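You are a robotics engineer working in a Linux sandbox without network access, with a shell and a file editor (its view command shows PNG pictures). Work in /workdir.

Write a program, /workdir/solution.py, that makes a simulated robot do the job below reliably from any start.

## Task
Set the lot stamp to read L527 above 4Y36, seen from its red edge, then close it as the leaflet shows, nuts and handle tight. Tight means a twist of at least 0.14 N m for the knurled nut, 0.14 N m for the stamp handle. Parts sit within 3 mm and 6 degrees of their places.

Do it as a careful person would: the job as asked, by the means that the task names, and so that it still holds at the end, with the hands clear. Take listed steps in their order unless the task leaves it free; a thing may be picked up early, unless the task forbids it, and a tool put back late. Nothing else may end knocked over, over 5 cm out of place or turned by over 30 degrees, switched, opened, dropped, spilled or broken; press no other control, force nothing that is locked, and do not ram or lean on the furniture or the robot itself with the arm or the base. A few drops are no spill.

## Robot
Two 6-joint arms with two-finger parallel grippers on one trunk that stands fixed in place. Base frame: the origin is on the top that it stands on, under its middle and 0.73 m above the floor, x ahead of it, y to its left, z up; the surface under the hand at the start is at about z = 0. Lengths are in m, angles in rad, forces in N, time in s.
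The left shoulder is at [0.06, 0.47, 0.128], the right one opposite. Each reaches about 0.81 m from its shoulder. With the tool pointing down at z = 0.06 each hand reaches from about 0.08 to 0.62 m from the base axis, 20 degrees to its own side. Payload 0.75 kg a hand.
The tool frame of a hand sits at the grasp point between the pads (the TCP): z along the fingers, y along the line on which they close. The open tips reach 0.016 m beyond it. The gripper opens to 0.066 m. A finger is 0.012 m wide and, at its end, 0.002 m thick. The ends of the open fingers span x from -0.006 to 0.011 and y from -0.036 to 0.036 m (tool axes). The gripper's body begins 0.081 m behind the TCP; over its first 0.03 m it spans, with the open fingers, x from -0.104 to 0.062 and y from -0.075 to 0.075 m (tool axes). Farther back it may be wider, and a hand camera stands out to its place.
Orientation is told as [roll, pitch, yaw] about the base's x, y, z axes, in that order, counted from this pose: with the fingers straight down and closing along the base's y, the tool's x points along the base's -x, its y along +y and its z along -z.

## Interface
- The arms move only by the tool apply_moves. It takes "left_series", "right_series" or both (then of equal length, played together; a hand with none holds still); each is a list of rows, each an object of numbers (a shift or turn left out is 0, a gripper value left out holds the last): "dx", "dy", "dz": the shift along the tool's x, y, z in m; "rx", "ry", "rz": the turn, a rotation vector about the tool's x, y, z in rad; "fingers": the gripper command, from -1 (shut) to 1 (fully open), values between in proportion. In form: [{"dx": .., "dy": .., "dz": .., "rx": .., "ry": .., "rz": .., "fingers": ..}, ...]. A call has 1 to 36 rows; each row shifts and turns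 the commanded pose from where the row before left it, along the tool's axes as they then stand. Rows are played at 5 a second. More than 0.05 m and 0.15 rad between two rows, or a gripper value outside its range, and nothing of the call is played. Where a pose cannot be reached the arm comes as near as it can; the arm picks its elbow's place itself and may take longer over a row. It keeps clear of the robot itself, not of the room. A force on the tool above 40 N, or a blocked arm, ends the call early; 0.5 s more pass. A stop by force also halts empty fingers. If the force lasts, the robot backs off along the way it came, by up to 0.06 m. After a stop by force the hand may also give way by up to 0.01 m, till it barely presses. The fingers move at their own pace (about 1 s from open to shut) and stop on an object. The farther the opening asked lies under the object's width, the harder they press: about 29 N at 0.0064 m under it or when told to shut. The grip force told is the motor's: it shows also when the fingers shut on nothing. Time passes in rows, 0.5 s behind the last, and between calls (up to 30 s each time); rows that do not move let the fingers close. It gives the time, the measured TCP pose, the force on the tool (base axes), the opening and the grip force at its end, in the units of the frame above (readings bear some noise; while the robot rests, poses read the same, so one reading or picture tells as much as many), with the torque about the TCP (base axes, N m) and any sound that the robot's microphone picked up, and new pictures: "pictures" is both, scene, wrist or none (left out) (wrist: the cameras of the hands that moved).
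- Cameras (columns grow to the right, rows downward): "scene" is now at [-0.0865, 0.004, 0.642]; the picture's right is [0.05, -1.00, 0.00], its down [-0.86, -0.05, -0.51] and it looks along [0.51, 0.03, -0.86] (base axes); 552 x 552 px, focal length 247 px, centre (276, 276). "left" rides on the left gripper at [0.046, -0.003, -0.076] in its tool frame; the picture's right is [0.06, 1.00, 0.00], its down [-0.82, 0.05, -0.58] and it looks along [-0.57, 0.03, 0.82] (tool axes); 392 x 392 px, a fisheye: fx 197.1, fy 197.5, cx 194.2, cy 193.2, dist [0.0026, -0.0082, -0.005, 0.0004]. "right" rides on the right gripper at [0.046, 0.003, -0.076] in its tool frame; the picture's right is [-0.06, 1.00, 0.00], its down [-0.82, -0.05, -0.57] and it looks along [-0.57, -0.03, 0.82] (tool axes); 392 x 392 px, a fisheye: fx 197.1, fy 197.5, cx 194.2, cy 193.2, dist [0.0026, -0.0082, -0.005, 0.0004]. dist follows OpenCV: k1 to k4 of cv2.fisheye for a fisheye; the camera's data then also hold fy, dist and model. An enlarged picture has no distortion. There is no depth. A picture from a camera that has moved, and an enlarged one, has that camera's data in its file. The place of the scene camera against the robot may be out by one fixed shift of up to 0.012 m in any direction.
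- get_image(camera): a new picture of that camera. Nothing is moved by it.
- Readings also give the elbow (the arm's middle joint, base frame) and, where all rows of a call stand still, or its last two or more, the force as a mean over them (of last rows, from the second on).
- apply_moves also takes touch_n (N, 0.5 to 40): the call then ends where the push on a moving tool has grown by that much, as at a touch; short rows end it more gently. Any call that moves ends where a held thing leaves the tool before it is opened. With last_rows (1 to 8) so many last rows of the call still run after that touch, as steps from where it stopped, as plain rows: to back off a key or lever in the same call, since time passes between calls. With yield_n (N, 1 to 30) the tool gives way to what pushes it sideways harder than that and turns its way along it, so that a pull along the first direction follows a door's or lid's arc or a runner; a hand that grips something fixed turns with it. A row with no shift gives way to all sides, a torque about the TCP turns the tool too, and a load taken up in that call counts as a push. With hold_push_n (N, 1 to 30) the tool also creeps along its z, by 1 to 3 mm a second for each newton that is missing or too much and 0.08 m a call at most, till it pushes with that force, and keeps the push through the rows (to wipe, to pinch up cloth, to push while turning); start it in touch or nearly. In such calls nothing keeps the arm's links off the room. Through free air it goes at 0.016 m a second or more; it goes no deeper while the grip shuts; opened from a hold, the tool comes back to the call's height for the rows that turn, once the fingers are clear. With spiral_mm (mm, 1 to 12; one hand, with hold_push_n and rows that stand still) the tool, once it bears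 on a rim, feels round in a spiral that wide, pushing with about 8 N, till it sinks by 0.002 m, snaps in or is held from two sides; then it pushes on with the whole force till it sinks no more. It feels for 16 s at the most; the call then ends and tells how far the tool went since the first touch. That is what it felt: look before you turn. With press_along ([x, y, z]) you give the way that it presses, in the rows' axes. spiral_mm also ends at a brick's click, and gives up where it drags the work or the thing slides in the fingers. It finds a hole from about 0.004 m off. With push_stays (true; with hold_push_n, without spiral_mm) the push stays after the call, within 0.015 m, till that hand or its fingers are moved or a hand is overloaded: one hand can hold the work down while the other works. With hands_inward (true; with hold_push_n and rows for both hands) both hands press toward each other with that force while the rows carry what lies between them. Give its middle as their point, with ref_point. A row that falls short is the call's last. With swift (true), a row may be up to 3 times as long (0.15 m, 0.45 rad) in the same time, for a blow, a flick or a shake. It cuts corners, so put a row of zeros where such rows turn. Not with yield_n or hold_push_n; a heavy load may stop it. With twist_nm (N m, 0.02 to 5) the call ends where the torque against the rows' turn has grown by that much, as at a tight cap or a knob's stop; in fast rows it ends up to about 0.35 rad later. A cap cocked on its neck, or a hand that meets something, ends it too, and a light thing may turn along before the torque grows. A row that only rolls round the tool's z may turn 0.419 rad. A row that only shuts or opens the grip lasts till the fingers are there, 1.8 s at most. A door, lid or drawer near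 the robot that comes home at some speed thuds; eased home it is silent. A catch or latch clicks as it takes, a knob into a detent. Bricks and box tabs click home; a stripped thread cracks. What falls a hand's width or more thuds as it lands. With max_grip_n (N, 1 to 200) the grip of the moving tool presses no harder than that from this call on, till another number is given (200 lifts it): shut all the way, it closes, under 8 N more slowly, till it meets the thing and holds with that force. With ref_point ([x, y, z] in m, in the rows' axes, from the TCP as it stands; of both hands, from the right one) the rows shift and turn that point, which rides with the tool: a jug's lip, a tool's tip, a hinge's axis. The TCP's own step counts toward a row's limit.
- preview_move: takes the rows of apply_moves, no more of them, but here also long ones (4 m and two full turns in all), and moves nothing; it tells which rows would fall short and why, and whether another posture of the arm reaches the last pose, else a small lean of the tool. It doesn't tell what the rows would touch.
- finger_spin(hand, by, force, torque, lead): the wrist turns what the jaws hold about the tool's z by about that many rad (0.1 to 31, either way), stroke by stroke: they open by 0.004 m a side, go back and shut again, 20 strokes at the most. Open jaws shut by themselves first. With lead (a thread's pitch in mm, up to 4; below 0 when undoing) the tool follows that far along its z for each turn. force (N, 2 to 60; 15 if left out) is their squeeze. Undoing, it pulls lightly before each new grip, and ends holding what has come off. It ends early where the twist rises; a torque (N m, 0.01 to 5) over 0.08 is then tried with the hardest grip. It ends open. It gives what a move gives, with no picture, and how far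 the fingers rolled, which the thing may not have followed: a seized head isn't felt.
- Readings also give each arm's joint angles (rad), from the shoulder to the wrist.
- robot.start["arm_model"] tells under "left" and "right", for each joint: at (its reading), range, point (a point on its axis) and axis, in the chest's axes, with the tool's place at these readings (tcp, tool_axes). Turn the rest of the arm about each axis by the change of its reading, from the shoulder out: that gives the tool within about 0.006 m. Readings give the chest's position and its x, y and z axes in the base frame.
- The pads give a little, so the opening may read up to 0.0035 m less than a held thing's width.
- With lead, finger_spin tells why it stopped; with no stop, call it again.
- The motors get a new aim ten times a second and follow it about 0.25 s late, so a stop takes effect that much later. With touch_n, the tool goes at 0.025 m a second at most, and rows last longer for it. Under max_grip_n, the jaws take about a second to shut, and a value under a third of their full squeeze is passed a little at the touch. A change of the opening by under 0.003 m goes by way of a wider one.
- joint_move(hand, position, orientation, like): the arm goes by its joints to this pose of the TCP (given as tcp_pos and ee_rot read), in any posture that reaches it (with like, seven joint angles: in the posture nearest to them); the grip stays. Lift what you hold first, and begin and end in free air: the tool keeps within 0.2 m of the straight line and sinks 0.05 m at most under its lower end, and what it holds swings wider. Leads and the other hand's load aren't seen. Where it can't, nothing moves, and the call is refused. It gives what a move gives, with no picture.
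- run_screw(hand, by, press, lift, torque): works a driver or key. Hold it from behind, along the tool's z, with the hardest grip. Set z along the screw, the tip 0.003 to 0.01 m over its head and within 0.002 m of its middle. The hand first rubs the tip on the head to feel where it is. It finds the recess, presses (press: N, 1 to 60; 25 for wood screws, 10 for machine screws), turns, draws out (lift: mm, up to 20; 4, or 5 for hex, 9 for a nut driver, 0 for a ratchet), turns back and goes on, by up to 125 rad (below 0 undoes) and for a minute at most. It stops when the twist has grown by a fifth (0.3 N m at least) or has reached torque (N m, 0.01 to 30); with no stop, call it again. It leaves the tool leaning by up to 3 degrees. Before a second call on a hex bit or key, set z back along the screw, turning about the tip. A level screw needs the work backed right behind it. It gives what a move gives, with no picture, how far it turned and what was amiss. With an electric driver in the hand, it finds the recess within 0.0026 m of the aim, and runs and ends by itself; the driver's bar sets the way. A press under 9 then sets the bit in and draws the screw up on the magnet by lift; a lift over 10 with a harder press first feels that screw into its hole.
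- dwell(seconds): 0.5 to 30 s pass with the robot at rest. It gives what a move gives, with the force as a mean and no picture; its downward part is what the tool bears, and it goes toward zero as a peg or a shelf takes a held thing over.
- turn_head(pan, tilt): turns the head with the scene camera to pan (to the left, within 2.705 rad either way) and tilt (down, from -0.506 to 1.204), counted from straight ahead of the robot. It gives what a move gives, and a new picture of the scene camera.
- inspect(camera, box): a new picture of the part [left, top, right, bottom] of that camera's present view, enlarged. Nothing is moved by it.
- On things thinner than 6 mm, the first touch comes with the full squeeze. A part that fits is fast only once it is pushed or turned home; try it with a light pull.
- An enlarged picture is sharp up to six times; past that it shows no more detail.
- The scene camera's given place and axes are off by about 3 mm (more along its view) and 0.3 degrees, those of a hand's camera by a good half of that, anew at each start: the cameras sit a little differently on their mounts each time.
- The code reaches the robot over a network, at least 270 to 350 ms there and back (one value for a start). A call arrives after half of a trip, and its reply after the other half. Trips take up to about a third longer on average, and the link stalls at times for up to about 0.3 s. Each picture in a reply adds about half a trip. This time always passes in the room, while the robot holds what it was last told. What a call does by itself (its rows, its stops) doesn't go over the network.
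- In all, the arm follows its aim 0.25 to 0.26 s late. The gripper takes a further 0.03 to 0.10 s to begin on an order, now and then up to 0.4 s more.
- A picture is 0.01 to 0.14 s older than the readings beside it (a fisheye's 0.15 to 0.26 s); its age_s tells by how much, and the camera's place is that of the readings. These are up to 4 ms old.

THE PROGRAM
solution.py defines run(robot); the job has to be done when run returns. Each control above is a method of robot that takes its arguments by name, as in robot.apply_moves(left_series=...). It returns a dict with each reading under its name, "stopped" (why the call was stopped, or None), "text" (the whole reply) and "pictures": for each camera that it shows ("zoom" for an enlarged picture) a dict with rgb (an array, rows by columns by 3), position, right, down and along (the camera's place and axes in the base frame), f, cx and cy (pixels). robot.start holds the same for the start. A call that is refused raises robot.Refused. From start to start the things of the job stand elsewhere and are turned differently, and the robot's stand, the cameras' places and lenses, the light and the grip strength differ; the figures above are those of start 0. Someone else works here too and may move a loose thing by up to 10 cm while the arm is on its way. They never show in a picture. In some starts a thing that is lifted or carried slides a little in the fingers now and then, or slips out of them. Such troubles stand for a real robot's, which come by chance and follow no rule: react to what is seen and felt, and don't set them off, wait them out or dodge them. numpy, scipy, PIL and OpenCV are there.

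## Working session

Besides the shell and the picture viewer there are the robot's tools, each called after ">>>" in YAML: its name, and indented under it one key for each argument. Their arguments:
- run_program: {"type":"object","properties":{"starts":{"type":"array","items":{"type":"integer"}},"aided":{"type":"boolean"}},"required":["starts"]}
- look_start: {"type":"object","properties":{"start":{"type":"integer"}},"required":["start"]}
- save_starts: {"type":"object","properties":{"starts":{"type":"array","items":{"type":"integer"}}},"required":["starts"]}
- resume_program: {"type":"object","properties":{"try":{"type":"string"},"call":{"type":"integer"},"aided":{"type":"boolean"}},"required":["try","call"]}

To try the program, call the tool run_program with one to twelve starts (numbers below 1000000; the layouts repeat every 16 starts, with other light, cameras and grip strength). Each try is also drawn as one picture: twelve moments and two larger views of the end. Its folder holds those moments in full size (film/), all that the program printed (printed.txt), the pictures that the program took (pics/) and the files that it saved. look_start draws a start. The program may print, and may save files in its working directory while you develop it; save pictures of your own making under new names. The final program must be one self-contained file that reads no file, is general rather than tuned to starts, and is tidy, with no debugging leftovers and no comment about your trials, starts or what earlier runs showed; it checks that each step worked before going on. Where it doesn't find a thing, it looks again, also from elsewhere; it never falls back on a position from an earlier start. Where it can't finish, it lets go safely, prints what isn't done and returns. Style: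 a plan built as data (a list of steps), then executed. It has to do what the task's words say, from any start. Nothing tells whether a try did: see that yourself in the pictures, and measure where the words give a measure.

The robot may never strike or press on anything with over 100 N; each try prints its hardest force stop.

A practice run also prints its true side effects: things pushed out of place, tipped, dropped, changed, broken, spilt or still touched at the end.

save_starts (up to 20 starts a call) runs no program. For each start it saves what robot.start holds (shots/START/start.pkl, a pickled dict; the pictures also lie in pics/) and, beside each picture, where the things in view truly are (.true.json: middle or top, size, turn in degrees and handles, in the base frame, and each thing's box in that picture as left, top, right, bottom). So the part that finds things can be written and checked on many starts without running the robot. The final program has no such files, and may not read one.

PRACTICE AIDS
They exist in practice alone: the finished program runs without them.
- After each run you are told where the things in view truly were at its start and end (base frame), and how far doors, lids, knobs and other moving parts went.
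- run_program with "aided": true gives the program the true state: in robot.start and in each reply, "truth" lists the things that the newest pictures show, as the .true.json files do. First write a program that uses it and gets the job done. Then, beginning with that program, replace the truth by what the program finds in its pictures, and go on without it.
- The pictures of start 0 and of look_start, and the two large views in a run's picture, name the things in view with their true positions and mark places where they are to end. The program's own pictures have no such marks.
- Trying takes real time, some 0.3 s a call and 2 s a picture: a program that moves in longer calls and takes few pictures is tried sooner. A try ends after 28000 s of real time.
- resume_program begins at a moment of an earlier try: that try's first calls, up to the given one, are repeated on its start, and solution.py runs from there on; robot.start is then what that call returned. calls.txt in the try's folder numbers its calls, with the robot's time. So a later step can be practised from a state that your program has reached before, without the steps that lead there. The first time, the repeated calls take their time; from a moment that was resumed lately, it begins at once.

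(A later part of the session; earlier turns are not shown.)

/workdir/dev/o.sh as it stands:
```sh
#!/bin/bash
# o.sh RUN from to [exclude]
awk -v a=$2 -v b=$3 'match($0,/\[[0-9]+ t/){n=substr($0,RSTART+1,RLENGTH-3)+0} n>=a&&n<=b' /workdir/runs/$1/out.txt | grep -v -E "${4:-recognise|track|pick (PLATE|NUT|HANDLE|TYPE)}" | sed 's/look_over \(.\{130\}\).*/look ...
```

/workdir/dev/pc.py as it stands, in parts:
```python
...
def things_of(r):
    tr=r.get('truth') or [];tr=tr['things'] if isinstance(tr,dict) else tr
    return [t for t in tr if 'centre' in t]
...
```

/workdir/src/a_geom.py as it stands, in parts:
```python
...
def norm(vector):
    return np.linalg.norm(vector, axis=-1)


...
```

```bash
cd /workdir/dev; ./o.sh 020_start109 560 1150 "recognise|track|pick|examine|sight|aim" | head -90
```

```text
[575] push_home type False [0.64 0.08 12.42 | 0.06 -0.39 0.13] o21.1 F[-2.3 -9.7  4.6] M-0.02
[584] push_home type False [0.83 0.32 12.35 | -0.17 -0.02 -0.17] o21.1 F[ 0.4 -2.7  8. ] M0.04
[596] push_home type True [-0.02 -0.30 1.22 | -0.94 0.05 -0.07] o21.1 F[-1.1 -1.   1.7] M-0.03
[601] sits TYPE m0.88 n66 [0.16 -0.45 -0.27 | -0.40 0.37 0.06]
[601] sits True type 6 true six type [173.  64.  15.] y99 t0
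== [601] proofread the types cpu 90
[605] sits TYPE m0.98 n55 [0.48 0.04 0.18 | -0.03 -0.00 -0.02]
[605] sits True type L true letter l  [140. -11.  15.] y99 t0
[606] sits TYPE m0.82 n67 [0.23 0.66 -0.56 | 0.47 0.62 -0.18]
[606] sits True type 5 true five type [136.  12.  15.] y99 t0
[607] sits TYPE m0.93 n74 [0.74 1.83 -1.15 | 0.43 -0.43 -0.11]
[607] sits True type 2 true two type [133.  35.  15.] y99 t0
[608] sits TYPE m0.91 n68 [0.94 1.01 -1.45 | 0.28 -0.29 0.05]
[608] sits True type 7 true seven typ [129.  57.  15.] y99 t0
[609] sits TYPE m0.87 n67 [1.13 0.88 -0.56 | 0.35 -0.86 -0.36]
[609] sits True type 4 true four type [183.  -4.  15.] y99 t0
[610] sits TYPE m0.84 n74 [1.13 1.69 -1.25 | 0.32 -0.50 0.00]
[610] sits True type Y true letter y  [180.  19.  15.] y99 t0
[611] sits TYPE m0.88 n71 [1.67 1.11 -2.17 | 0.33 -0.52 0.01]
[611] sits True type 3 true three typ [176.  41.  15.] y99 t0
[612] sits TYPE m0.87 n71 [1.58 1.65 -2.23 | 0.16 -0.44 0.06]
[612] sits True type 6 true six type [173.  64.  15.] y99 t0
== [612] put on the back plate cpu 93
[615] scout right back plate [ 298. -176.   23.] y164 t1 true stamp bac [ 293. -178.   24.] y-17 t0
[615] first_leg back plate [ 298. -176.   23.] y164 t1 right c0.3 side 8 lean 1,0 FIT
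[646] push_home back plate False [0.62 1.91 22.81 | -0.04 0.09 0.05] o25.2 F[-1.4 -6.  10.6] M0.06
[653] push_home back plate False [0.67 0.88 22.75 | 0.25 -0.21 -0.00] o25.2 F[ -3.1 -10.6   8.8] M0.03
[681] push_home back plate True [0.71 0.20 4.26 | -1.40 0.23 -0.17] o25.2 F[ -1.6 -13.9   9.5] M0.03
[685] sits PLATE m0.80 n263 [0.38 0.33 4.66 | 0.49 0.44 -0.08]
[685] sits False back plate true stamp bac [156.  28.  49.] y-82 t0
[688] scout right back plate [160.  28.  49.] y99 t1 true stamp bac [156.  28.  49.] y-82 t0
[689] sits PLATE m0.79 n233 [0.18 0.53 3.88 | -0.00 0.39 -0.11]
[689] sits True back plate true stamp bac [156.  28.  49.] y-82 t0
== [689] run the first nut nearly down cpu 100
[694] scout left nut [477.  51.   6.] y-0 t0  [477.  48.   7.] y-178 t0
[694] first_leg nut [477.  51.   6.] y-0 t0 left c2.6 side 8 lean 0,0 FIT
[719] push_home nut True [-0.20 -0.35 2.20 | 1.34 0.52 -0.01] o19.4 F[-3.  11.8  2.2] M-0.01
[724] sits NUT m0.66 n86 [-0.23 -0.78 -4.03 | -0.26 0.56 0.01]
[724] sits True nut  [165. -34.  47.] y-15 t0
[735] wind False roll 2.60 left 2.40 z 35.4 o20.6 F[  2.2 -11.8   0.5] M-0.01  [165. -34.  47.] y51 t0 M 2 1 -1
[748] wind False roll 2.60 left 1.51 z 34.5 o19.7 F[ 0.7 -8.7 -3. ] M-0.00  [165. -34.  46.] y112 t0 M 5 6 -0
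[762] wind False roll 2.60 left 0.59 z 33.6 o19.7 F[ 0.2 -6.   0.6] M0.07  [163. -35.  45.] y-157 t0 M 12 30 11 7
[779] wind False roll -0.16 left 0.20 z 33.4 o20.9 F[-3.9 17.8  6.4] M0.09  [164. -35.  45.] y65 t0 M -0 2 1 4 1 6 9
== [782] run the second nut down cpu 106
[787] scout right nut [ 353. -371.   14.] y-0 t1  [ 346. -373.   15.] y-157 t0
[787] first_leg nut [ 353. -371.   14.] y-0 t1 right c3.1 side 8 lean 1,0 [ 0.28 -0.  ]
[805] set_down done
[805] first_leg nut [280.   0.   6.] y30 t0 left c0.1 side 8 lean 0,0 FIT
[841] push_home nut True [0.14 -0.67 4.62 | 1.45 0.15 -0.07] o19.7 F[ 0.5 -1.7  3.7] M-0.00
[846] sits NUT m0.60 n87 [-2.37 0.88 -0.21 | -0.14 -0.09 -0.00]
[846] sits True nut  [147.  88.  47.] y-150 t0
[857] wind False roll 2.60 left 4.91 z 37.9 o20.9 F[-0.3 -4.7  0. ] M-0.04  [147.  88.  47.] y-86 t0 M 4 4 -4
[868] wind False roll 2.60 left 3.83 z 36.8 o19.7 F[ 0.1 -4.4 -6.3] M0.00  [147.  88.  46.] y-23 t0 M 2 2 0
[878] wind False roll 2.59 left 3.00 z 36.1 o19.9 F[1.2 1.7 0.8] M0.27  [153.  87.  45.] y140 t0 M 9 12 27
[889] wind False roll 2.60 left 2.18 z 35.4 o19.7 F[ 0.7 -7.  -4.8] M0.02  [154.  87.  44.] y-156 t0 M 1 4 2
[902] wind False roll 2.60 left 1.35 z 34.6 o20.9 F[ 2.2 -7.4 -3.6] M0.01  [154.  86.  44.] y-94 t0 M 7 1 1
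[914] wind False roll 2.60 left 0.52 z 33.8 o19.7 F[  2.6 -12.   -1.6] M0.05  [154.  86.  43.] y-23 t0 M 9 -0 5
[950] wind False roll 2.60 left -0.31 z 33.2 o20.9 F[-0.5 -1.5 11.9] M0.01  [154.  86.  42.] y40 t0 M 3 -6 -2 2 6 4 5 7 10 3 7 -0 5 4 7 7 2 5 2 7 5 7 
[989] wind False roll 2.59 left -1.13 z 32.2 o19.7 F[-1.   0.8 10.4] M0.10  [154.  86.  41.] y113 t0 M -5 -2 1 2 -5 4 -1 -2 -2 -1 3 8 6 9 7 -2 8 12 -1
[1031] wind False roll 2.58 left -1.96 z 31.4 o19.7 F[-1.1  1.1 16.5] M0.05  [154.  87.  40.] y-156 t0 M 5 2 -1 -1 -5 -4 -2 6 3 9 14 4 8 5 3 9 4 10 6 
[1041] wind True roll -2.42 left -1.99 z 31.4 o20.4 F[-2.5  2.6 10.5] M0.32  [154.  86.  40.] y-176 t0 M 25 32
== [1044] ease the second nut cpu 118
[1052] take stopped in row 18 (left hand): the held thing left the tool
Could not ease the second nut: the left arm stopped in row 18 (left hand): the held thing left the tool
[1077] look_over frame [157.  16.  26.] y99 t0; handle [ 295. -348.   37.] y-0 t0; type M [299. 354.  23.] y-90 t0; type 8 [383. 294.  24.] y-90 t0
[1091] unscrew None roll -2.20 left -1.67 z 34.1 o31.4 F[ 0.3 -0.2 -4.4] M0.01  [148.  78.  41.] y-160 t1 M -5
== [1091] tighten the first nut cpu 129
[1104] take stopped in row 10 (right hand): the held thing left the tool
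Could not tighten the first nut: the right arm stopped in row 10 (right hand): the held thing left the tool
[1128] look_over frame [159.   7.  26.] y95 t0; handle [ 295. -348.   37.] y0 t0; type M [299. 354.  23.] y-90 t0; type 8 [383. 294.  24.] y-90 t0;
[1132] sits NUT m0.66 n89 [0.51 -0.17 1.93 | -0.42 0.17 -0.01]
[1132] sits True nut  [159. -57.  45.] y27 t0
[1142] take stopped in row 17 (left hand): the held thing left the tool
Could not tighten the first nut: the left arm stopped in row 17 (left hand): the held thing left the tool
```

```bash
cd /workdir/dev; python3 pc.py 020_start109 1030 1056 nut; python3 pc.py 020_start109 1090 1106 nut;  python3 pc.py 020_start109 1130 1143 nut; python3 pc.py 020_start110 1020 1040 nut
```

```text
1030 4 pad [153.8  87.9  40.7] roll 2.43 o19.7 M0.05 [-1.  4. 16.] [154.  87.  40.] y-147 t0 
1031 5 pad [153.8  88.1  40.6] roll 2.58 o19.7 M0.05 [-1.  1. 16.] [154.  87.  40.] y-156 t0 
1032 2 pad [153.8  88.1  40.7] roll 2.58 o19.7 M-0.01 [ 1. -5.  2.] [154.  87.  40.] y-156 t0 
1033 2 pad [155.5  89.1  41.1] roll 2.59 o35.5 M-0.05 [0. 0. 1.] [154.  86.  41.] y-164 t0 
1034 0 pad [153.9  88.6  41.2] roll 2.58 o35.5 M-0.01 [-0.  3. -1.] [154.  86.  41.] y-175 t1 
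1035 36 pad [152.7  86.7  42.2] roll -2.32 o35.5 M0.05 [ 1. -4. -2.] [154.  87.  41.] y-176 t1 
1036 5 pad [152.8  85.9  43.2] roll -2.60 o35.5 M0.01 [ 2. -8. -3.] [154.  87.  41.] y-176 t1 
1038 2 pad [155.   87.1  41.7] roll -2.60 o35.5 M0.01 [-1.  0.  2.] [154.  87.  41.] y-176 t1 
1039 2 pad [154.4  87.4  41.4] roll -2.60 o19.7 M-0.01 [-0. -0.  6.] [154.  87.  41.] y-176 t1 
1040 5 pad [154.1  86.7  41.4] roll -2.44 o20.2 M0.25 [-4. 10.  4.] [154.  87.  41.] y-176 t1 
1041 4 pad [154.1  86.7  40.6] roll -2.42 o20.4 M0.32 [-2.  3. 10.] [154.  86.  40.] y-176 t0 
1042 2 pad [154.3  86.7  40.6] roll -2.42 o20.4 M-0.01 [ 3. -5. -1.] [154.  86.  40.] y-176 t0 
1043 2 pad [153.1  86.9  40.9] roll -2.42 o32.4 M0.02 [-1.  2.  0.] [154.  86.  41.] y-176 t0 
1044 8 pad [153.4  86.7  78.4] roll -2.42 o32.4 M-0.03 [ 1.  0. -6.] [154.  86.  41.] y-176 t1 
1045 0 pad [153.4  86.4  78.9] roll -2.42 o32.4 M-0.01 [ 0.  0. -5.] [154.  86.  41.] y-176 t1 
1046 23 pad [154.6  88.7  80.3] roll -0.60 o36.2 M0.01 [ 0. -2.  3.] [154.  86.  41.] y-176 t1 
1049 8 pad [154.5  87.6  42.5] roll -0.60 o36.2 M-0.04 [ 1. -1.  4.] [154.  86.  41.] y-176 t1 
1051 2 pad [154.2  87.8  41.4] roll -0.60 o21.1 M0.03 [0. 2. 8.] [154.  86.  41.] y-176 t1 
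1052 19 pad [155.8  91.   40.3] roll -2.52 o0.0 M0.06 [ 0.  2. -1.] [146.  75.  41.] y-172 t1 ): the held thing left
1053 0 pad [155.9  91.   40.4] roll -2.52 o0.0 M-0.01 [ 1. -2.  0.] [146.  75.  41.] y-172 t1 
1054 5 pad [156.   90.9  40.5] roll -2.52 o0.0 M0.02 [ 0. -2.  0.] [146.  75.  41.] y-172 t1 
1055 2 pad [156.1  90.9  40.5] roll -2.52 o0.0 M-0.00 [ 1. -1. -1.] [146.  75.  41.] y-172 t1 
1056 2 pad [155.9  90.7  40.6] roll -2.51 o12.0 M-0.02 [ 1. -1. -1.] [146.  75.  41.] y-172 t1 
1090 2 pad [144.6  73.7  40.9] roll -2.20 o31.4 M0.00 [ 2.  2. -0.] [148.  78.  41.] y-160 t1 
1091 8 pad [144.5  72.9  75.7] roll -2.20 o31.4 M0.01 [ 0. -0. -4.] [148.  78.  41.] y-160 t1 
1092 0 pad [144.3  74.   78.2] roll -2.20 o31.4 M0.06 [-0. -3. -5.] [148.  78.  41.] y-160 t1 
1093 16 pad [166.2 -45.5  81.9] roll -2.60 o35.5 M0.03 [ 3. 10. -2.] [164. -45.  45.] y55 t0 
1096 8 pad [167.3 -44.5  45.2] roll -2.60 o35.5 M0.01 [1. 3. 4.] [164. -45.  45.] y55 t0 
1098 2 pad [168.1 -44.7  46.7] roll -2.60 o35.5 M-0.04 [ 0. -2. -5.] [164. -45.  45.] y55 t0 
1099 2 pad [168.3 -44.1  46.8] roll -2.60 o35.5 M0.07 [ 2. 12. -1.] [164. -45.  45.] y55 t0 
1100 2 pad [168.1 -47.2  44.5] roll -2.60 o35.5 M-0.03 [2. 7. 0.] [164. -45.  45.] y55 t0 
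1101 2 pad [167.  -47.   44.3] roll -2.59 o20.4 M-0.03 [0. 5. 0.] [164. -45.  45.] y56 t0 
1102 17 pad [165.1 -42.   44.6] roll -0.81 o20.9 M0.24 [-4. -4. -0.] [164. -46.  45.] y31 t0 
1103 4 pad [165.3 -40.8  44.4] roll -0.69 o20.2 M0.07 [-2. 11.  2.] [164. -46.  45.] y31 t0 
1104 17 pad [171.7 -41.4  44.3] roll 0.35 o0.0 M-0.03 [1. 2. 0.] [159. -57.  45.] y27 t0 d): the held thing lef
1105 0 pad [171.4 -41.2  44.4] roll 0.35 o0.0 M-0.02 [-0. -1. -1.] [159. -57.  45.] y27 t0 
1106 5 pad [171.4 -41.1  44.5] roll 0.35 o0.0 M-0.02 [ 2. -1. -1.] [159. -57.  45.] y27 t0 
1130 32 pad [159.9   8.4 141.2] roll 0.00 o49.9 M0.01 [-0.  3.  1.] [159. -57.  45.] y27 t0 
1133 0 pad [159.5   8.2 140.4] roll 0.00 o49.9 M0.03 [-2.  8. -1.] [159. -57.  45.] y27 t0 
1134 29 pad [159.1 -56.5  84.1] roll -2.60 o36.0 M-0.04 [-1.  6.  1.] [159. -57.  45.] y27 t0 
1137 8 pad [161.5 -55.9  46.9] roll -2.60 o36.0 M-0.01 [ 0. -1.  4.] [159. -57.  45.] y27 t0 
1139 2 pad [160.2 -56.1  49. ] roll -2.60 o36.0 M0.02 [  3. -14.   0.] [159. -57.  45.] y27 t0 
1140 2 pad [160.4 -56.7  47.1] roll -2.61 o36.0 M0.02 [-2. 13. -1.] [159. -57.  45.] y27 t0 
1141 2 pad [160.6 -56.6  46.7] roll -2.61 o20.9 M0.02 [0. 6. 3.] [159. -57.  45.] y27 t0 
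1142 17 pad [165.3 -57.8  46.1] roll -0.81 o0.0 M0.00 [ 1. -2.  0.] [147. -51.  45.] y21 t0 ): the held thing left
1143 0 pad [165.3 -57.8  46.1] roll -0.81 o0.0 M-0.00 [ 1. -2. -0.] [147. -51.  45.] y21 t0 
1020 5 pad [184.2  32.6  39.7] roll -0.04 o19.8 M0.14 [-0. -2.  4.] [180.  30.  41.] y14 t0 
1021 5 pad [184.3  32.5  39.8] roll 0.10 o19.8 M0.11 [-2. -4.  5.] [180.  30.  41.] y6 t0 
1022 5 pad [185.   32.3  39.4] roll 0.24 o19.8 M0.13 [ 2. 10. 13.] [180.  30.  41.] y-2 t0 
1023 5 pad [185.   32.2  39.5] roll 0.37 o19.8 M0.17 [ 4. 14.  1.] [180.  30.  41.] y-10 t0 
1024 4 pad [185.5  32.4  39.8] roll 0.47 o20.1 M0.29 [ -1. -10.   2.] [180.  30.  41.] y-11 t0 
1025 4 pad [185.8  32.3  39.6] roll 0.51 o20.1 M0.14 [2. 4. 8.] [179.  29.  41.] y-13 t0 
1026 5 pad [186.1  31.9  39.4] roll 0.64 o20.1 M0.17 [4. 4. 9.] [179.  29.  41.] y-20 t0 
1027 4 pad [186.4  31.7  39.4] roll 0.74 o20.1 M0.17 [3. 6. 8.] [179.  29.  41.] y-26 t0 
1028 4 pad [186.5  31.7  39.4] roll 0.84 o20.1 M0.17 [4. 8. 7.] [179.  29.  41.] y-32 t0 
1029 4 pad [186.5  31.3  39.4] roll 0.95 o20.1 M0.11 [ 5. 12. -4.] [179.  29.  41.] y-38 t0 
1030 5 pad [186.6  31.2  39.6] roll 1.08 o20.4 M0.27 [ 5. 14.  1.] [179.  30.  41.] y-42 t0 
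1031 4 pad [186.9  31.1  39.7] roll 1.12 o20.7 M0.25 [ 0. -8.  3.] [179.  30.  41.] y-42 t0 
1032 4 pad [187.8  30.9  39.6] roll 1.18 o20.7 M0.15 [3. 0. 6.] [179.  30.  41.] y-43 t0 
1033 5 pad [189.2  30.3  39.3] roll 1.31 o20.4 M0.05 [ 6. 10. -1.] [179.  30.  41.] y-44 t0 
1034 5 pad [190.   29.9  39.8] roll 1.47 o18.9 M0.07 [ 5.  6. -5.] [178.  31.  41.] y-44 t0 
1035 5 pad [190.3  30.   39.6] roll 1.62 o18.6 M0.09 [ 4.  5. -2.] [177.  32.  41.] y-47 t0 
1036 5 pad [189.7  30.1  39.5] roll 1.78 o17.4 M0.05 [ 5.  5. -3.] [176.  34.  41.] y-49 t0 
1037 5 pad [192.3  29.7  39.4] roll 1.84 o0.0 M-0.03 [2. 5. 0.] [173.  39.  41.] y-50 t0 ): the held thing left
1038 0 pad [192.3  29.7  39.4] roll 1.84 o0.0 M-0.02 [2. 5. 1.] [173.  39.  41.] y-49 t0 
1039 5 pad [192.4  30.   39.5] roll 1.84 o0.0 M-0.03 [ 2.  6. -0.] [173.  39.  41.] y-48 t0 
1040 2 pad [192.4  29.9  39.5] roll 1.84 o0.0 M-0.04 [ 1.  5. -0.] [173.  39.  41.] y-47 t0 
```

```bash
cd /workdir/dev; cat cq.py; cat plot.py; grep -h PROBE ../runs/020_*/out.txt | cut -c1-170; cat > t1.py <<'E'
from pc import *
L=log('020_start109')
last=None
for nm,k,r in L:
    if things_of(r) and 600<=r['n']<=1045:
        s=' '.join('%s%s t%.1f'%(t['name'][:9],int(t['centre'][2]*1000+.5),t['tilt']) for t in things_of(r) if norm(np.array(t['centre'][:2])-[.156,.028])<.08 and t['centre'][2]<0.075)
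        if s!=last:print(r['n'],s)
        last=s
        if r['n']==685:print([t for t in things_of(r) if 'back' in t['name']])
E
python3 t1.py | cut -c1-250 | head -50
```

```text
from lib import *
import sys
def replay(run):
    L=log(run);st=L[0][2];out={'left':[],'right':[]}
    links={h:Linkage(st['arm_model'][h],np.array(st['chest position'])) for h in out}
    cmd={h:read_pose(st[h+'_tcp_pos'],st[h+'_ee_rot']) for h in out}
    for n,k,r in L[1:]:
        for h in out:
            if n=='joint_move' and k['hand']==h: cmd[h]=read_pose(k['position'],k['orientation']);rows=[]
            elif n=='apply_moves' and h+'_series' in k:
                rows=k[h+'_series']
                for row in rows: cmd[h]=cmd[h]@nudged(np.eye(4),np.array([row.get(a,0) for a in ("dx","dy","dz","rx","ry","rz")]))
            else: continue
            T=read_pose(r[h+'_tcp_pos'],r[h+'_ee_rot'])
            out[h].append(dict(n=r['n'],rows=len(rows),c=links[h].inverse(cmd[h]),q=links[h].inverse(T),t=r['time'],F=np.array(r[h+'_force']),M=np.array(r[h+'_wrist_torque']),o=r[h+'_gripper_width'],T=T))
    return out,links
if __name__=='__main__':
    np.set_printoptions(precision=1,floatmode='fixed')
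    out,_=replay(sys.argv[1]);a,b=int(sys.argv[2]),int(sys.argv[3])
    f=lambda v:' '.join('%6.1f'%x for x in v*1e3)
    for h in out:
        for p,e in zip(out[h],out[h][1:]):
            if a<=e['n']<=b: print(h[0],e['n'],'%2d'%e['rows'],'moved',f(e['q']-p['q']),'| lead',f(e['c']-e['q']))
import numpy as np,cv2
COL=[(200,0,0),(0,150,0),(0,0,255),(200,0,200),(0,170,200),(120,120,120)]
def plot(x,Y,ylim,title='',size=(760,260),vlines=(),step=None):
    w,h=size;im=np.full((h,w,3),255,np.uint8);x=np.asarray(x,float);Y=np.asarray(Y,float).reshape(len(x),-1)
    x0,x1=x.min(),x.max()+1e-9
    fx=lambda v:int(30+(v-x0)/(x1-x0)*(w-40));fy=lambda v:int(np.clip(h-15-(v-ylim[0])/(ylim[1]-ylim[0])*(h-30),0,h))
    for v in np.linspace(*ylim,7):cv2.line(im,(30,fy(v)),(w,fy(v)),(220,220,220));cv2.putText(im,'%g'%round(v,2),(0,fy(v)+4),0,.35,(0,0,0))
    for v in np.linspace(x0,x1,9)[:-1]:cv2.putText(im,'%.4g'%v,(fx(v),h-2),0,.35,(0,0,0))
    for v,c in vlines:cv2.line(im,(fx(v),0),(fx(v),h),c)
    for c in range(Y.shape[1]):
        for a,b in zip(x,Y[:,c]):cv2.circle(im,(fx(a),fy(b)),1,COL[c%6],-1)
    cv2.putText(im,title,(35,11),0,.45,(0,0,0));return im
def sheet(ims,n):
    while len(ims)%n:ims.append(ims[0]*0)
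    cv2.imwrite('/tmp/a.png',np.vstack([np.hstack(ims[i:i+n]) for i in range(0,len(ims),n)]))
    [965 t1929] PROBE nut 15:0.0 18:0.0 18:0.0 22:0.0 18:0.0 20:0.0 19:0.0 20:0.0 23:0.0 14:0.0 20:0.0 18:0.0 15:0.0 21:0.0
    [990 t1972] PROBE nut 11:0.0 10:0.0 11:0.0 10:0.0 9:0.0 9:0.0 8:0.0 9:0.0 10:0.0 13:0.0 4:0.0 9:0.0 5:0.0 10:0.0
    [1013 t2011] PROBE handle 19:0.0 27:0.0 33:0.0 32:0.0 30:0.0 28:0.0 32:0.0 31:0.0 35:0.0 32:0.0 34:0.0 42:0.0
    [1138 t2305] PROBE nut 8:0.0 19:1.0 17:1.0 21:2.0 15:3.0 20:3.0 19:4.0
    [1163 t2347] PROBE nut 8:0.0 12:0.0 11:0.0 12:0.0 12:1.0 16:1.0 18:1.0 23:1.0 17:1.0 19:1.0 22:1.0 17:2.0 21:2.0 19:2.0
    [1180 t2375] PROBE handle 18:0.0 28:0.0 28:1.0 23:2.0 25:2.0 29:3.0 25:4.0
    [927 t1900] PROBE nut -2:0.0 -1:-1.0 -0:-1.0 -3:-1.0 -5:-1.0 -3:-1.0 -1:-1.0 7:-1.0 6:-1.0 5:-1.0 12:-1.0 14:-1.0 19:-1.0 22:-1.0
    [950 t1944] PROBE nut 17:0.0 19:0.0 20:1.0 17:1.0 22:2.0 20:2.0 21:2.0 18:3.0 20:3.0 21:4.0
    [971 t1980] PROBE handle 21:0.0 29:0.0 28:1.0 26:2.0 39:2.0 41:2.0 40:2.0 47:2.0
    [899 t1801] PROBE nut 16:0.0 18:0.0 18:1.0 20:1.0 21:2.0 28:2.0 18:3.0 17:3.0 30:4.0
    [923 t1843] PROBE nut 8:0.0 14:0.0 16:0.0 12:0.0 12:0.0 7:0.0 5:0.0 11:0.0 17:0.0 12:0.0 8:0.0 10:0.0 11:0.0 4:0.0
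    [943 t1875] PROBE handle 21:1.0 26:1.0 26:2.0 24:2.0 26:3.0 31:3.0 28:4.0
    [1186 t2325] PROBE nut -2:0.0 2:0.0 6:0.0 2:1.0 10:1.0 7:1.0 8:1.0 -1:1.0 6:1.0 8:1.0 -3:1.0 2:1.0 7:1.0 3:1.0
    [1210 t2365] PROBE nut 21:0.0 29:0.0 18:0.0 31:0.0 32:0.0 26:0.0 27:0.0 25:0.0 25:0.0 22:0.0 25:0.0 26:0.0 23:0.0 27:0.0
    [1236 t2408] PROBE handle 13:0.0 33:0.0 29:0.0 27:0.0 28:0.0 27:0.0 19:0.0 30:0.0 31:0.0 21:0.0 37:0.0 39:0.0 46:0.0
    [986 t2047] PROBE nut -9:0.0 -0:-1.0 -4:-1.0 -1:-1.0 -9:-1.0 -7:-1.0 -4:-1.0 -4:-1.0 -3:-1.0 -8:-1.0 1:-1.0 6:-1.0 11:-1.0 19:-1.0
    [1010 t2089] PROBE nut 16:0.0 26:0.0 34:0.0 34:0.0 35:0.0 38:0.0 35:0.0 39:0.0 32:0.0 30:0.0 29:0.0 33:0.0 35:0.0 31:0.0
    [1036 t2134] PROBE handle 17:0.0 24:0.0 22:1.0 26:2.0 38:2.0 34:2.0 32:2.0 32:2.0 36:2.0 39:2.0 35:2.0 36:2.0 44:2.0
    [1315 t2426] PROBE nut -8:0.0 -5:0.0 -4:0.0 -9:0.0 -6:0.0 -14:0.0 -10:0.0 -2:0.0 -0:0.0 -1:0.0 6:0.0 8:0.0 14:0.0 13:0.0
    [1340 t2466] PROBE nut 10:0.0 14:0.0 13:0.0 9:0.0 10:0.0 18:0.0 22:0.0 23:1.0 18:1.0 21:1.0 16:2.0 16:2.0 8:2.0 16:3.0
    [1367 t2512] PROBE handle 10:0.0 24:0.0 29:0.0 26:1.0 30:1.0 26:2.0 23:2.0 28:2.0 28:2.0 27:2.0 24:2.0 23:2.0 21:2.0 20:2.0
    [1419 t2659] PROBE nut 7:0.0 -2:0.0 1:0.0 0:0.0 1:0.0 -0:0.0 -1:0.0 0:0.0 -10:0.0 -8:0.0 -4:0.0 -5:0.0 -6:0.0 -8:0.0
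    [1447 t2707] PROBE nut 13:0.0 18:0.0 23:0.0 23:0.0 23:0.0 21:0.0 25:0.0 31:0.0 27:0.0 29:0.0 16:0.0 27:0.0 26:0.0 18:0.0
    [1472 t2750] PROBE handle 23:0.0 28:0.0 29:1.0 28:1.0 29:2.0 30:2.0 35:2.0 39:3.0 38:3.0 40:3.0 36:3.0 45:3.0
    [977 t2047] PROBE nut 12:0.0 15:0.0 21:1.0 16:1.0 14:2.0 17:2.0 21:2.0 15:3.0 19:3.0 18:3.0 22:3.0 20:4.0
    [999 t2085] PROBE nut 15:0.0 26:1.0 30:1.0 29:1.0 29:1.0 26:1.0 23:1.0 17:1.0 24:2.0 14:2.0 10:3.0 5:4.0
    [1016 t2115] PROBE handle 8:0.0 25:1.0 26:1.0 24:2.0 27:3.0 29:3.0 34:4.0
600 stamp fra24 t0.0 two type15 t0.0 three typ15 t0.0 four type15 t0.0 five type15 t0.0 six type15 t0.0 seven typ15 t0.0 letter l 15 t0.0 letter y 15 t0.0
631 stamp fra24 t0.0 two type15 t0.0 three typ15 t0.0 four type15 t0.0 five type15 t0.0 six type15 t0.0 seven typ15 t0.0 letter l 15 t0.0 letter y 15 t0.0 stamp bac69 t0.0
632 stamp fra24 t0.0 two type15 t0.0 three typ15 t0.0 four type15 t0.0 five type15 t0.0 six type15 t0.0 seven typ15 t0.0 letter l 15 t0.0 letter y 15 t0.0 stamp bac64 t0.0
634 stamp fra24 t0.0 two type15 t0.0 three typ15 t0.0 four type15 t0.0 five type15 t0.0 six type15 t0.0 seven typ15 t0.0 letter l 15 t0.0 letter y 15 t0.0 stamp bac65 t0.0
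640 stamp fra24 t0.0 two type15 t0.0 three typ15 t0.0 four type15 t0.0 five type15 t0.0 six type15 t0.0 seven typ15 t0.0 letter l 15 t0.0 letter y 15 t0.0 stamp bac64 t0.0
641 stamp fra24 t0.0 two type15 t0.0 three typ15 t0.0 four type15 t0.0 five type15 t0.0 six type15 t0.0 seven typ15 t0.0 letter l 15 t0.0 letter y 15 t0.0 stamp bac63 t0.0
642 stamp fra24 t0.0 two type15 t0.0 three typ15 t0.0 four type15 t0.0 five type15 t0.0 six type15 t0.0 seven typ15 t0.0 letter l 15 t0.0 letter y 15 t0.0 stamp bac64 t0.0
645 stamp fra24 t0.0 two type15 t0.0 three typ15 t0.0 four type15 t0.0 five type15 t0.0 six type15 t0.0 seven typ15 t0.0 letter l 15 t0.0 letter y 15 t0.0 stamp bac65 t0.0
646 stamp fra24 t0.0 two type15 t0.0 three typ15 t0.0 four type15 t0.0 five type15 t0.0 six type15 t0.0 seven typ15 t0.0 letter l 15 t0.0 letter y 15 t0.0 stamp bac63 t0.0
648 stamp fra24 t0.0 two type15 t0.0 three typ15 t0.0 four type15 t0.0 five type15 t0.0 six type15 t0.0 seven typ15 t0.0 letter l 15 t0.0 letter y 15 t0.0 stamp bac64 t0.0
649 stamp fra24 t0.0 two type15 t0.0 three typ15 t0.0 four type15 t0.0 five type15 t0.0 six type15 t0.0 seven typ15 t0.0 letter l 15 t0.0 letter y 15 t0.0 stamp bac63 t0.0
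653 stamp fra24 t0.0 two type15 t0.0 three typ15 t0.0 four type15 t0.0 five type15 t0.0 six type15 t0.0 seven typ15 t0.0 letter l 15 t0.0 letter y 15 t0.0 stamp bac63 t1.0
656 stamp fra24 t0.0 two type15 t0.0 three typ15 t0.0 four type15 t0.0 five type15 t0.0 six type15 t0.0 seven typ15 t0.0 letter l 15 t0.0 letter y 15 t0.0
661 stamp fra24 t0.0 two type15 t0.0 three typ15 t0.0 four type15 t0.0 five type15 t0.0 six type15 t0.0 seven typ15 t0.0 letter l 15 t0.0 letter y 15 t0.0 stamp bac73 t0.0
662 stamp fra24 t0.0 two type15 t0.0 three typ15 t0.0 four type15 t0.0 five type15 t0.0 six type15 t0.0 seven typ15 t0.0 letter l 15 t0.0 letter y 15 t0.0 stamp bac65 t0.0
663 stamp fra24 t0.0 two type15 t0.0 three typ15 t0.0 four type15 t0.0 five type15 t0.0 six type15 t0.0 seven typ15 t0.0 letter l 15 t0.0 letter y 15 t0.0 stamp bac64 t0.0
664 stamp fra24 t0.0 two type15 t0.0 three typ15 t0.0 four type15 t0.0 five type15 t0.0 six type15 t0.0 seven typ15 t0.0 letter l 15 t0.0 letter y 15 t0.0 stamp bac65 t1.0
665 stamp fra24 t0.0 two type15 t0.0 three typ15 t0.0 four type15 t0.0 five type15 t0.0 six type15 t0.0 seven typ15 t0.0 letter l 15 t0.0 letter y 15 t0.0 stamp bac65 t0.0
667 stamp fra24 t0.0 two type15 t0.0 three typ15 t0.0 four type15 t0.0 five type15 t0.0 six type15 t0.0 seven typ15 t0.0 letter l 15 t0.0 letter y 15 t0.0 stamp bac66 t0.0
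673 stamp fra24 t0.0 two type15 t0.0 three typ15 t0.0 four type15 t0.0 five type15 t0.0 six type15 t0.0 seven typ15 t0.0 letter l 15 t0.0 letter y 15 t0.0 stamp bac67 t0.0
675 stamp fra24 t0.0 two type15 t0.0 three typ15 t0.0 four type15 t0.0 five type15 t0.0 six type15 t0.0 seven typ15 t0.0 letter l 15 t0.0 letter y 15 t0.0 stamp bac66 t0.0
676 stamp fra24 t0.0 two type15 t0.0 three typ15 t0.0 four type15 t0.0 five type15 t0.0 six type15 t0.0 seven typ15 t0.0 letter l 15 t0.0 letter y 15 t0.0 stamp bac67 t0.0
678 stamp fra24 t0.0 two type15 t0.0 three typ15 t0.0 four type15 t0.0 five type15 t0.0 six type15 t0.0 seven typ15 t0.0 letter l 15 t0.0 letter y 15 t0.0 stamp bac58 t1.0
679 stamp fra24 t0.0 two type15 t0.0 three typ15 t0.0 four type15 t0.0 five type15 t0.0 six type15 t0.0 seven typ15 t0.0 letter l 15 t0.0 letter y 15 t0.0 stamp bac51 t2.0
680 stamp fra24 t0.0 two type15 t0.0 three typ15 t0.0 four type15 t0.0 five type15 t0.0 six type15 t0.0 seven typ15 t0.0 letter l 15 t0.0 letter y 15 t0.0 stamp bac49 t1.0
683 stamp fra24 t0.0 two type15 t0.0 three typ15 t0.0 four type15 t0.0 five type15 t0.0 six type15 t0.0 seven typ15 t0.0 letter l 15 t0.0 letter y 15 t0.0 stamp bac49 t0.0
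[{'name': 'stamp back plate', 'centre': [0.156, 0.028, 0.049], 'size': [0.152, 0.08, 0.032], 'yaw': -82.0, 'tilt': 0, 'foot_top_z': [0.033, 0.065]}]
714 stamp fra24 t0.0 two type15 t0.0 three typ15 t0.0 four type15 t0.0 five type15 t0.0 six type15 t0.0 seven typ15 t0.0 letter l 15 t0.0 letter y 15 t0.0 stamp bac49 t0.0 knurled n68 t0.0
715 stamp fra24 t0.0 two type15 t0.0 three typ15 t0.0 four type15 t0.0 five type15 t0.0 six type15 t0.0 seven typ15 t0.0 letter l 15 t0.0 letter y 15 t0.0 stamp bac49 t0.0 knurled n59 t0.0
716 stamp fra24 t0.0 two type15 t0.0 three typ15 t0.0 four type15 t0.0 five type15 t0.0 six type15 t0.0 seven typ15 t0.0 letter l 15 t0.0 letter y 15 t0.0 stamp bac49 t0.0 knurled n63 t0.0
718 stamp fra24 t0.0 two type15 t0.0 three typ15 t0.0 four type15 t0.0 five type15 t0.0 six type15 t0.0 seven typ15 t0.0 letter l 15 t0.0 letter y 15 t0.0 stamp bac49 t0.0 knurled n54 t1.0
719 stamp fra24 t0.0 two type15 t0.0 three typ15 t0.0 four type15 t0.0 five type15 t0.0 six type15 t0.0 seven typ15 t0.0 letter l 15 t0.0 letter y 15 t0.0 stamp bac49 t0.0 knurled n47 t0.0
746 stamp fra24 t0.0 two type15 t0.0 three typ15 t0.0 four type15 t0.0 five type15 t0.0 six type15 t0.0 seven typ15 t0.0 letter l 15 t0.0 letter y 15 t0.0 stamp bac49 t0.0 knurled n46 t0.0
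759 stamp fra24 t0.0 two type15 t0.0 three typ15 t0.0 four type15 t0.0 five type15 t0.0 six type15 t0.0 seven typ15 t0.0 letter l 15 t0.0 letter y 15 t0.0 stamp bac49 t0.0 knurled n45 t0.0
761 stamp fra24 t0.0 two type15 t0.0 three typ15 t0.0 four type15 t0.0 five type15 t0.0 six type15 t0.0 seven typ15 t0.0 letter l 15 t0.0 letter y 15 t0.0 stamp bac47 t2.0 knurled n45 t0.0
826 stamp fra24 t0.0 two type15 t0.0 three typ15 t0.0 four type15 t0.0 five type15 t0.0 six type15 t0.0 seven typ15 t0.0 letter l 15 t0.0 letter y 15 t0.0 stamp bac47 t2.0 knurled n45 t0.0 knurled n68 t0.0
827 stamp fra24 t0.0 two type15 t0.0 three typ15 t0.0 four type15 t0.0 five type15 t0.0 six type15 t0.0 seven typ15 t0.0 letter l 15 t0.0 letter y 15 t0.0 stamp bac47 t2.0 knurled n45 t0.0 knurled n60 t0.0
828 stamp fra24 t0.0 two type15 t0.0 three typ15 t0.0 four type15 t0.0 five type15 t0.0 six type15 t0.0 seven typ15 t0.0 letter l 15 t0.0 letter y 15 t0.0 stamp bac47 t2.0 knurled n45 t0.0 knurled n60 t1.0
834 stamp fra24 t0.0 two type15 t0.0 three typ15 t0.0 four type15 t0.0 five type15 t0.0 six type15 t0.0 seven typ15 t0.0 letter l 15 t0.0 letter y 15 t0.0 stamp bac47 t2.0 knurled n45 t0.0 knurled n61 t0.0
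839 stamp fra24 t0.0 two type15 t0.0 three typ15 t0.0 four type15 t0.0 five type15 t0.0 six type15 t0.0 seven typ15 t0.0 letter l 15 t0.0 letter y 15 t0.0 stamp bac47 t2.0 knurled n45 t0.0 knurled n61 t1.0
840 stamp fra24 t0.0 two type15 t0.0 three typ15 t0.0 four type15 t0.0 five type15 t0.0 six type15 t0.0 seven typ15 t0.0 letter l 15 t0.0 letter y 15 t0.0 stamp bac47 t2.0 knurled n45 t0.0 knurled n53 t2.0
841 stamp fra24 t0.0 two type15 t0.0 three typ15 t0.0 four type15 t0.0 five type15 t0.0 six type15 t0.0 seven typ15 t0.0 letter l 15 t0.0 letter y 15 t0.0 stamp bac47 t2.0 knurled n45 t0.0 knurled n49 t2.0
843 stamp fra24 t0.0 two type15 t0.0 three typ15 t0.0 four type15 t0.0 five type15 t0.0 six type15 t0.0 seven typ15 t0.0 letter l 15 t0.0 letter y 15 t0.0 stamp bac47 t2.0 knurled n45 t0.0 knurled n47 t0.0
866 stamp fra24 t0.0 two type15 t0.0 three typ15 t0.0 four type15 t0.0 five type15 t0.0 six type15 t0.0 seven typ15 t0.0 letter l 15 t0.0 letter y 15 t0.0 stamp bac47 t2.0 knurled n45 t0.0 knurled n46 t0.0
877 stamp fra24 t0.0 two type15 t0.0 three typ15 t0.0 four type15 t0.0 five type15 t0.0 six type15 t0.0 seven typ15 t0.0 letter l 15 t0.0 letter y 15 t0.0 stamp bac48 t1.0 knurled n45 t0.0 knurled n45 t0.0
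882 stamp fra24 t0.0 two type15 t0.0 three typ15 t0.0 four type15 t0.0 five type15 t0.0 six type15 t0.0 seven typ15 t0.0 letter l 15 t0.0 letter y 15 t0.0 stamp bac45 t0.0 knurled n45 t0.0 knurled n45 t0.0
889 stamp fra24 t0.0 two type15 t0.0 three typ15 t0.0 four type15 t0.0 five type15 t0.0 six type15 t0.0 seven typ15 t0.0 letter l 15 t0.0 letter y 15 t0.0 stamp bac45 t0.0 knurled n45 t0.0 knurled n44 t0.0
912 stamp fra24 t0.0 two type15 t0.0 three typ15 t0.0 four type15 t0.0 five type15 t0.0 six type15 t0.0 seven typ15 t0.0 letter l 15 t0.0 letter y 15 t0.0 stamp bac45 t0.0 knurled n45 t0.0 knurled n43 t0.0
932 stamp fra24 t0.0 two type15 t0.0 three typ15 t0.0 four type15 t0.0 five type15 t0.0 six type15 t0.0 seven typ15 t0.0 letter l 15 t0.0 letter y 15 t0.0 stamp bac45 t0.0 knurled n45 t0.0 knurled n42 t0.0
978 stamp fra24 t0.0 two type15 t0.0 three typ15 t0.0 four type15 t0.0 five type15 t0.0 six type15 t0.0 seven typ15 t0.0 letter l 15 t0.0 letter y 15 t0.0 stamp bac45 t0.0 knurled n45 t0.0 knurled n41 t0.0
```

```bash
cd /workdir/runs; for d in 01[89]_* 020_*; do grep -E "push_home back plate True|sits PLATE|sits (True|False) back" $d/out.txt | sed 's/ t[0-9]*\]/]/; s/push_home back plate True//; s/ o25.*//; s/sits PLATE//; s/back plate true stamp bac//; s/  */ /g' | tr '\n' ' ' | cut -c1-230 | sed "s/^/$d/"; grep -m1 "sits NUT" $d/out.txt | awk '{print "     nut",$9}' ; done | paste - - | sed 's/_start/_/'
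```

```text
018_64 [458] [0.72 0.58 1.52 | -0.80 0.40 0.19]  [462] m0.85 n260 [0.38 0.94 0.87 | -0.59 0.07 0.29]  [462] sits True [298. -76. 45.] y-46 t0 	     nut -0.39
018_67 [484] [-0.26 -0.84 6.62 | 1.01 0.72 -0.18]  [488] m0.83 n267 [-0.68 -0.21 1.11 | -0.77 -0.45 0.42]  [488] sits True [428. 96. 45.] y-61 t0 	     nut -0.88
018_69 [491] [-0.04 1.46 5.28 | -1.22 0.54 -0.16]  [495] m0.82 n259 [-0.51 1.25 5.51 | -1.45 0.81 -0.10]  [495] sits False [160. -65. 49.] y-29 t2  [498] m0.83 n296 [-0.82 1.65 5.22 | -2.17 0.69 -0.08]  [498] sits False [160. -65. 49.] 	     nut 0.22
018_70 [475] [1.08 1.26 4.18 | -0.22 0.28 0.08]  [479] m0.87 n259 [1.00 1.23 4.64 | -0.16 -0.00 0.07]  [479] sits False [363. -73. 49.] y89 t0  [482] m0.78 n243 [0.98 1.28 4.29 | -0.17 0.60 0.02]  [482] sits False [363. -73. 49.] y89 t0	     nut 0.78
019_81 [478] [0.26 1.13 1.94 | -1.94 0.61 0.23]  [482] m0.84 n258 [0.16 1.11 0.58 | -0.15 -0.40 -0.09]  [482] sits True [174. -45. 45.] y52 t0 	     nut 0.24
019_82 [543] [0.67 0.48 5.90 | -0.81 0.94 0.06]  [547] m0.78 n267 [0.89 -0.26 1.11 | 0.14 0.31 -0.22]  [547] sits True [372. -19. 45.] y88 t0 	     nut 0.39
019_83 [634] [0.66 -0.28 4.19 | 0.24 0.55 -0.15]  [638] m0.88 n261 [0.80 0.16 -0.13 | -0.42 -0.07 -0.28]  [638] sits True [429. 97. 45.] y-61 t0 	     nut 0.33
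019_85 [580] [1.72 1.03 1.78 | -1.17 -0.12 -0.04]  [584] m0.86 n259 [0.91 0.59 0.74 | -0.41 -0.10 -0.15]  [584] sits True [161. -66. 45.] y-28 t0 	     nut -0.09
019_91 [458] [-1.03 -0.05 0.99 | 1.92 0.89 0.09]  [462] m0.82 n260 [-0.29 -0.14 -0.21 | 0.54 0.18 0.33]  [462] sits True [187. 146. 45.] y-19 t0 	     nut -0.02
020_100 [385] [0.10 -0.02 0.60 | -1.39 0.50 -0.23]  [389] m0.84 n255 [-0.17 0.38 -0.33 | -0.20 0.24 -0.09]  [389] sits True [185. 13. 45.] y151 t0 	     nut -0.25
020_102 [561] [0.72 -0.44 5.55 | -0.74 0.72 0.10]  [565] m0.87 n258 [0.24 0.36 4.44 | 0.09 0.11 0.22]  [565] sits False [363. -73. 49.] y89 t0  [569] m0.85 n237 [-0.01 0.87 3.88 | -0.23 1.47 0.28]  [569] sits True [363. -73. 49.] y89 t0 	     nut -4.32
020_103 [407] [0.56 1.55 1.97 | -1.27 0.55 -0.15]  [411] m0.83 n259 [0.53 1.15 0.43 | -0.58 0.34 0.03]  [411] sits True [196. -8. 45.] y170 t0 	     nut -0.39
020_104 [408] [-0.53 0.95 1.15 | -1.47 -0.41 -0.11]  [412] m0.80 n259 [-0.42 0.88 0.18 | -0.11 0.18 -0.14]  [412] sits True [173. -27. 45.] y117 t0 	     nut 0.08
020_105 [489] [0.74 -1.12 3.43 | 1.19 0.64 0.14]  [493] m0.81 n259 [0.63 -1.40 3.52 | 1.16 1.28 0.14]  [493] sits True [219. 117. 49.] y-128 t1 	     nut -1.91
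020_106 [395] [0.31 0.98 0.32 | -1.01 0.47 0.13]  [399] m0.84 n261 [0.30 0.73 -0.21 | -0.37 0.38 -0.11]  [399] sits True [196. 39. 45.] y-27 t0 	020_start108 [421] [0.56 0.55 1.56 | -1.58 0.77 -0.11]  [425] m0.84 n256 [0.25 0.97 0.81 | -0.04 -0.11 -0.33]  [425] sits True [232. 20. 45.] y26 t0 
     nut -1.31	020_109 [681] [0.71 0.20 4.26 | -1.40 0.23 -0.17]  [685] m0.80 n263 [0.38 0.33 4.66 | 0.49 0.44 -0.08]  [685] sits False [156. 28. 49.] y-82 t0  [689] m0.79 n233 [0.18 0.53 3.88 | -0.00 0.39 -0.11]  [689] sits True [156. 28. 49.] y-82 t0
     nut -4.03	020_110 [632] [1.10 0.85 4.92 | -0.85 0.02 -0.00]  [636] m0.81 n259 [1.39 0.52 0.66 | -0.23 0.27 0.02]  [636] sits True [242. 28. 45.] y180 t0 
     nut -0.84	020_111 [827] [-0.16 0.75 0.75 | -1.86 0.48 -0.26]  [831] m0.85 n259 [-0.23 0.87 0.54 | -0.33 0.27 -0.32]  [831] sits True [ 168. -113. 45.] y-173 t0 
     nut -1.13	020_96 [490] [0.85 0.27 1.05 | -1.42 0.72 -0.18]  [494] m0.85 n261 [0.28 0.55 -0.11 | -0.47 -0.10 -0.01]  [494] sits True [298. -76. 45.] y-46 t0 
     nut -1.13	
```

```bash
cd /workdir/dev; ./o.sh 020_start110 370 480 "recognise|track" | head -48;  ./o.sh 020_start111 520 620 "recognise|track" | head -40
```

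```text
[371] pick PLATE m0.83 n278 [0.15 0.05 -0.31 | -0.19 -0.29 -0.00]
[376] pick o25.5 F[ 0.2 -0.3 -8.5] M-0.00[0.42 -0.02 -0.64 | 0.07 0.19 -0.06]
[379] examine_stamp FRAME m0.41 n174 [2.64 -1.47 -0.07 | 0.05 0.03 -2.32]
[380] examine_held PLATE m0.70 n241 [0.21 -0.38 0.31 | 0.04 -0.35 -0.47]
[382] sight FRAME m0.46 n141 [-0.05 0.07 -0.02 | 0.02 0.01 0.13]
[396] aim [0.05 0.24 0.00 | -0.14 -0.03 -0.10] z3.4
[397] push_home back plate False [0.73 0.21 17.03 | -0.20 -0.08 0.01] o25.5 F[-3.  -7.4  1.2] M0.01
[403] aim [0.19 -0.10 0.00 | -0.40 0.03 0.01] z4.8
[405] push_home back plate False [0.44 1.30 16.49 | -0.43 0.10 0.23] o25.5 F[-2.6 -5.2  8.6] M0.03
[409] examine_stamp FRAME m0.44 n145 [-0.11 0.01 -0.72 | 0.03 -0.01 0.15]
[410] examine_held PLATE m0.67 n242 [0.09 0.04 0.03 | -0.37 -0.61 0.14]
[412] sight FRAME m0.45 n141 [-0.07 0.07 -0.00 | 0.01 -0.00 0.03]
[421] aim [0.12 -0.20 0.00 | -0.09 0.16 -0.10] z1.7
[422] push_home back plate False [0.31 -0.04 17.53 | -0.09 0.11 -0.10] o25.5 F[-4.  -8.1  3.4] M-0.07
[426] aim [0.09 -0.10 0.00 | -0.16 0.29 0.12] z4.1
[427] push_home back plate False [-0.94 -0.00 17.81 | -0.20 0.22 0.12] o25.5 F[ -3.7 -10.5   4.5] M-0.11
[431] examine_stamp FRAME m0.46 n145 [-0.69 0.20 -2.29 | 0.03 0.01 0.06]
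[432] examine_held PLATE m0.68 n241 [0.00 0.05 0.02 | 0.15 0.05 -0.05]
[434] sight FRAME m0.46 n141 [0.08 0.04 -0.01 | 0.01 0.01 0.04]
[448] aim [0.31 -0.08 0.00 | -0.14 0.21 0.01] z2.4
[449] push_home back plate False [0.33 0.49 19.11 | -0.06 0.12 0.01] o25.5 F[-2.9 -5.8  5.2] M-0.09
[451] aim [0.17 -0.20 0.00 | -0.34 0.11 -0.05] z4.3
[452] push_home back plate False [0.86 -0.08 19.10 | -0.24 0.08 0.00] o25.5 F[-1.6 -3.8  5.8] M-0.07
[456] examine_stamp FRAME m0.42 n145 [0.46 -0.23 -0.51 | 0.02 -0.00 -0.15]
[457] examine_held PLATE m0.68 n241 [0.03 0.01 -0.09 | -0.04 -0.05 -0.13]
[459] sight FRAME m0.42 n142 [0.07 0.00 0.00 | 0.01 0.00 0.10]
[462] aim [-0.14 -0.29 0.00 | -0.31 0.04 0.02] z3.8
[463] push_home back plate False [-0.15 -1.17 17.41 | -0.38 0.09 0.01] o25.5 F[-4.7 -7.8  3.5] M-0.03
[465] aim [-0.17 0.03 0.00 | -0.29 0.23 0.00] z2.5
[466] push_home back plate False [-0.05 1.10 17.58 | -0.43 0.21 -0.06] o25.5 F[ -5.8 -12.    1.8] M-0.07
[470] examine_stamp FRAME m0.43 n145 [0.08 0.10 -1.00 | 0.03 -0.01 0.09]
[471] examine_held PLATE m0.68 n242 [-0.01 0.01 0.06 | 0.18 -0.09 -0.05]
[473] sight FRAME m0.44 n141 [0.14 0.04 0.00 | 0.02 -0.01 -0.02]
[521] aim [0.28 -0.15 0.01 | -0.17 0.45 -0.19] z4.6
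[524] push_home back plate False [-0.08 -0.47 10.17 | -1.20 0.66 -0.68] o25.2 F[ -4.4 -10.8  15.2] M-0.01
[533] aim [0.06 -0.08 0.00 | -0.27 0.16 -0.15] z3.9
[536] push_home back plate False [-0.52 0.04 10.23 | -1.04 0.39 -0.07] o25.2 F[ -4.4 -11.1  15.2] M0.03
[540] examine_stamp FRAME m0.78 n195 [0.13 -0.26 -1.07 | 0.02 0.05 -0.02]
[541] examine_held PLATE m0.37 n183 [0.92 0.25 0.75 | 2.84 0.14 -0.16]
[543] sight FRAME m0.78 n195 [0.23 0.24 -0.04 | 0.03 0.04 0.10]
[546] aim [0.06 -0.10 0.00 | -0.25 0.27 -0.13] z2.5
[549] push_home back plate False [0.06 -0.43 10.93 | -1.05 0.42 -0.39] o25.2 F[ -3.3 -10.2  15.6] M-0.10
[555] aim [0.23 0.06 0.00 | -0.12 -0.11 0.07] z4.1
[558] push_home back plate False [0.03 -0.37 11.01 | -1.43 0.30 -0.20] o25.2 F[ -3.5 -13.3  13.3] M-0.06
[562] examine_stamp FRAME m0.81 n192 [-0.23 0.03 -1.21 | 0.03 0.04 0.06]
[563] examine_held PLATE m0.34 n187 [-0.34 -0.20 -4.00 | 0.48 0.50 -0.00]
[565] sight FRAME m0.81 n192 [-0.03 -0.06 -0.01 | 0.02 0.03 -0.02]
[570] aim [-0.19 0.25 0.00 | -0.17 0.09 -0.03] z4.0
[573] push_home back plate False [-0.80 -1.13 6.61 | -1.72 0.59 -0.00] o25.2 F[ -4.  -13.1  13. ] M-0.08
[576] aim [0.32 -0.04 0.01 | -0.70 0.18 -0.04] z4.8
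[579] push_home back plate False [-0.21 1.66 7.78 | -1.42 0.52 0.19] o25.2 F[-3.7 -5.7 15.8] M0.01
[583] examine_stamp FRAME m0.81 n192 [0.08 0.12 -0.83 | 0.01 0.04 -0.01]
[584] examine_held PLATE m0.37 n176 [-1.60 -0.05 1.15 | 1.47 0.39 -0.02]
[586] sight FRAME m0.81 n193 [0.10 -0.11 -0.02 | 0.02 0.02 -0.02]
[604] aim [0.34 1.02 0.00 | -0.03 0.24 -0.00] z3.6
[607] push_home back plate False [-0.81 -0.12 7.95 | -1.00 0.68 0.20] o25.2 F[ -3.1 -11.   12.4] M-0.01
```

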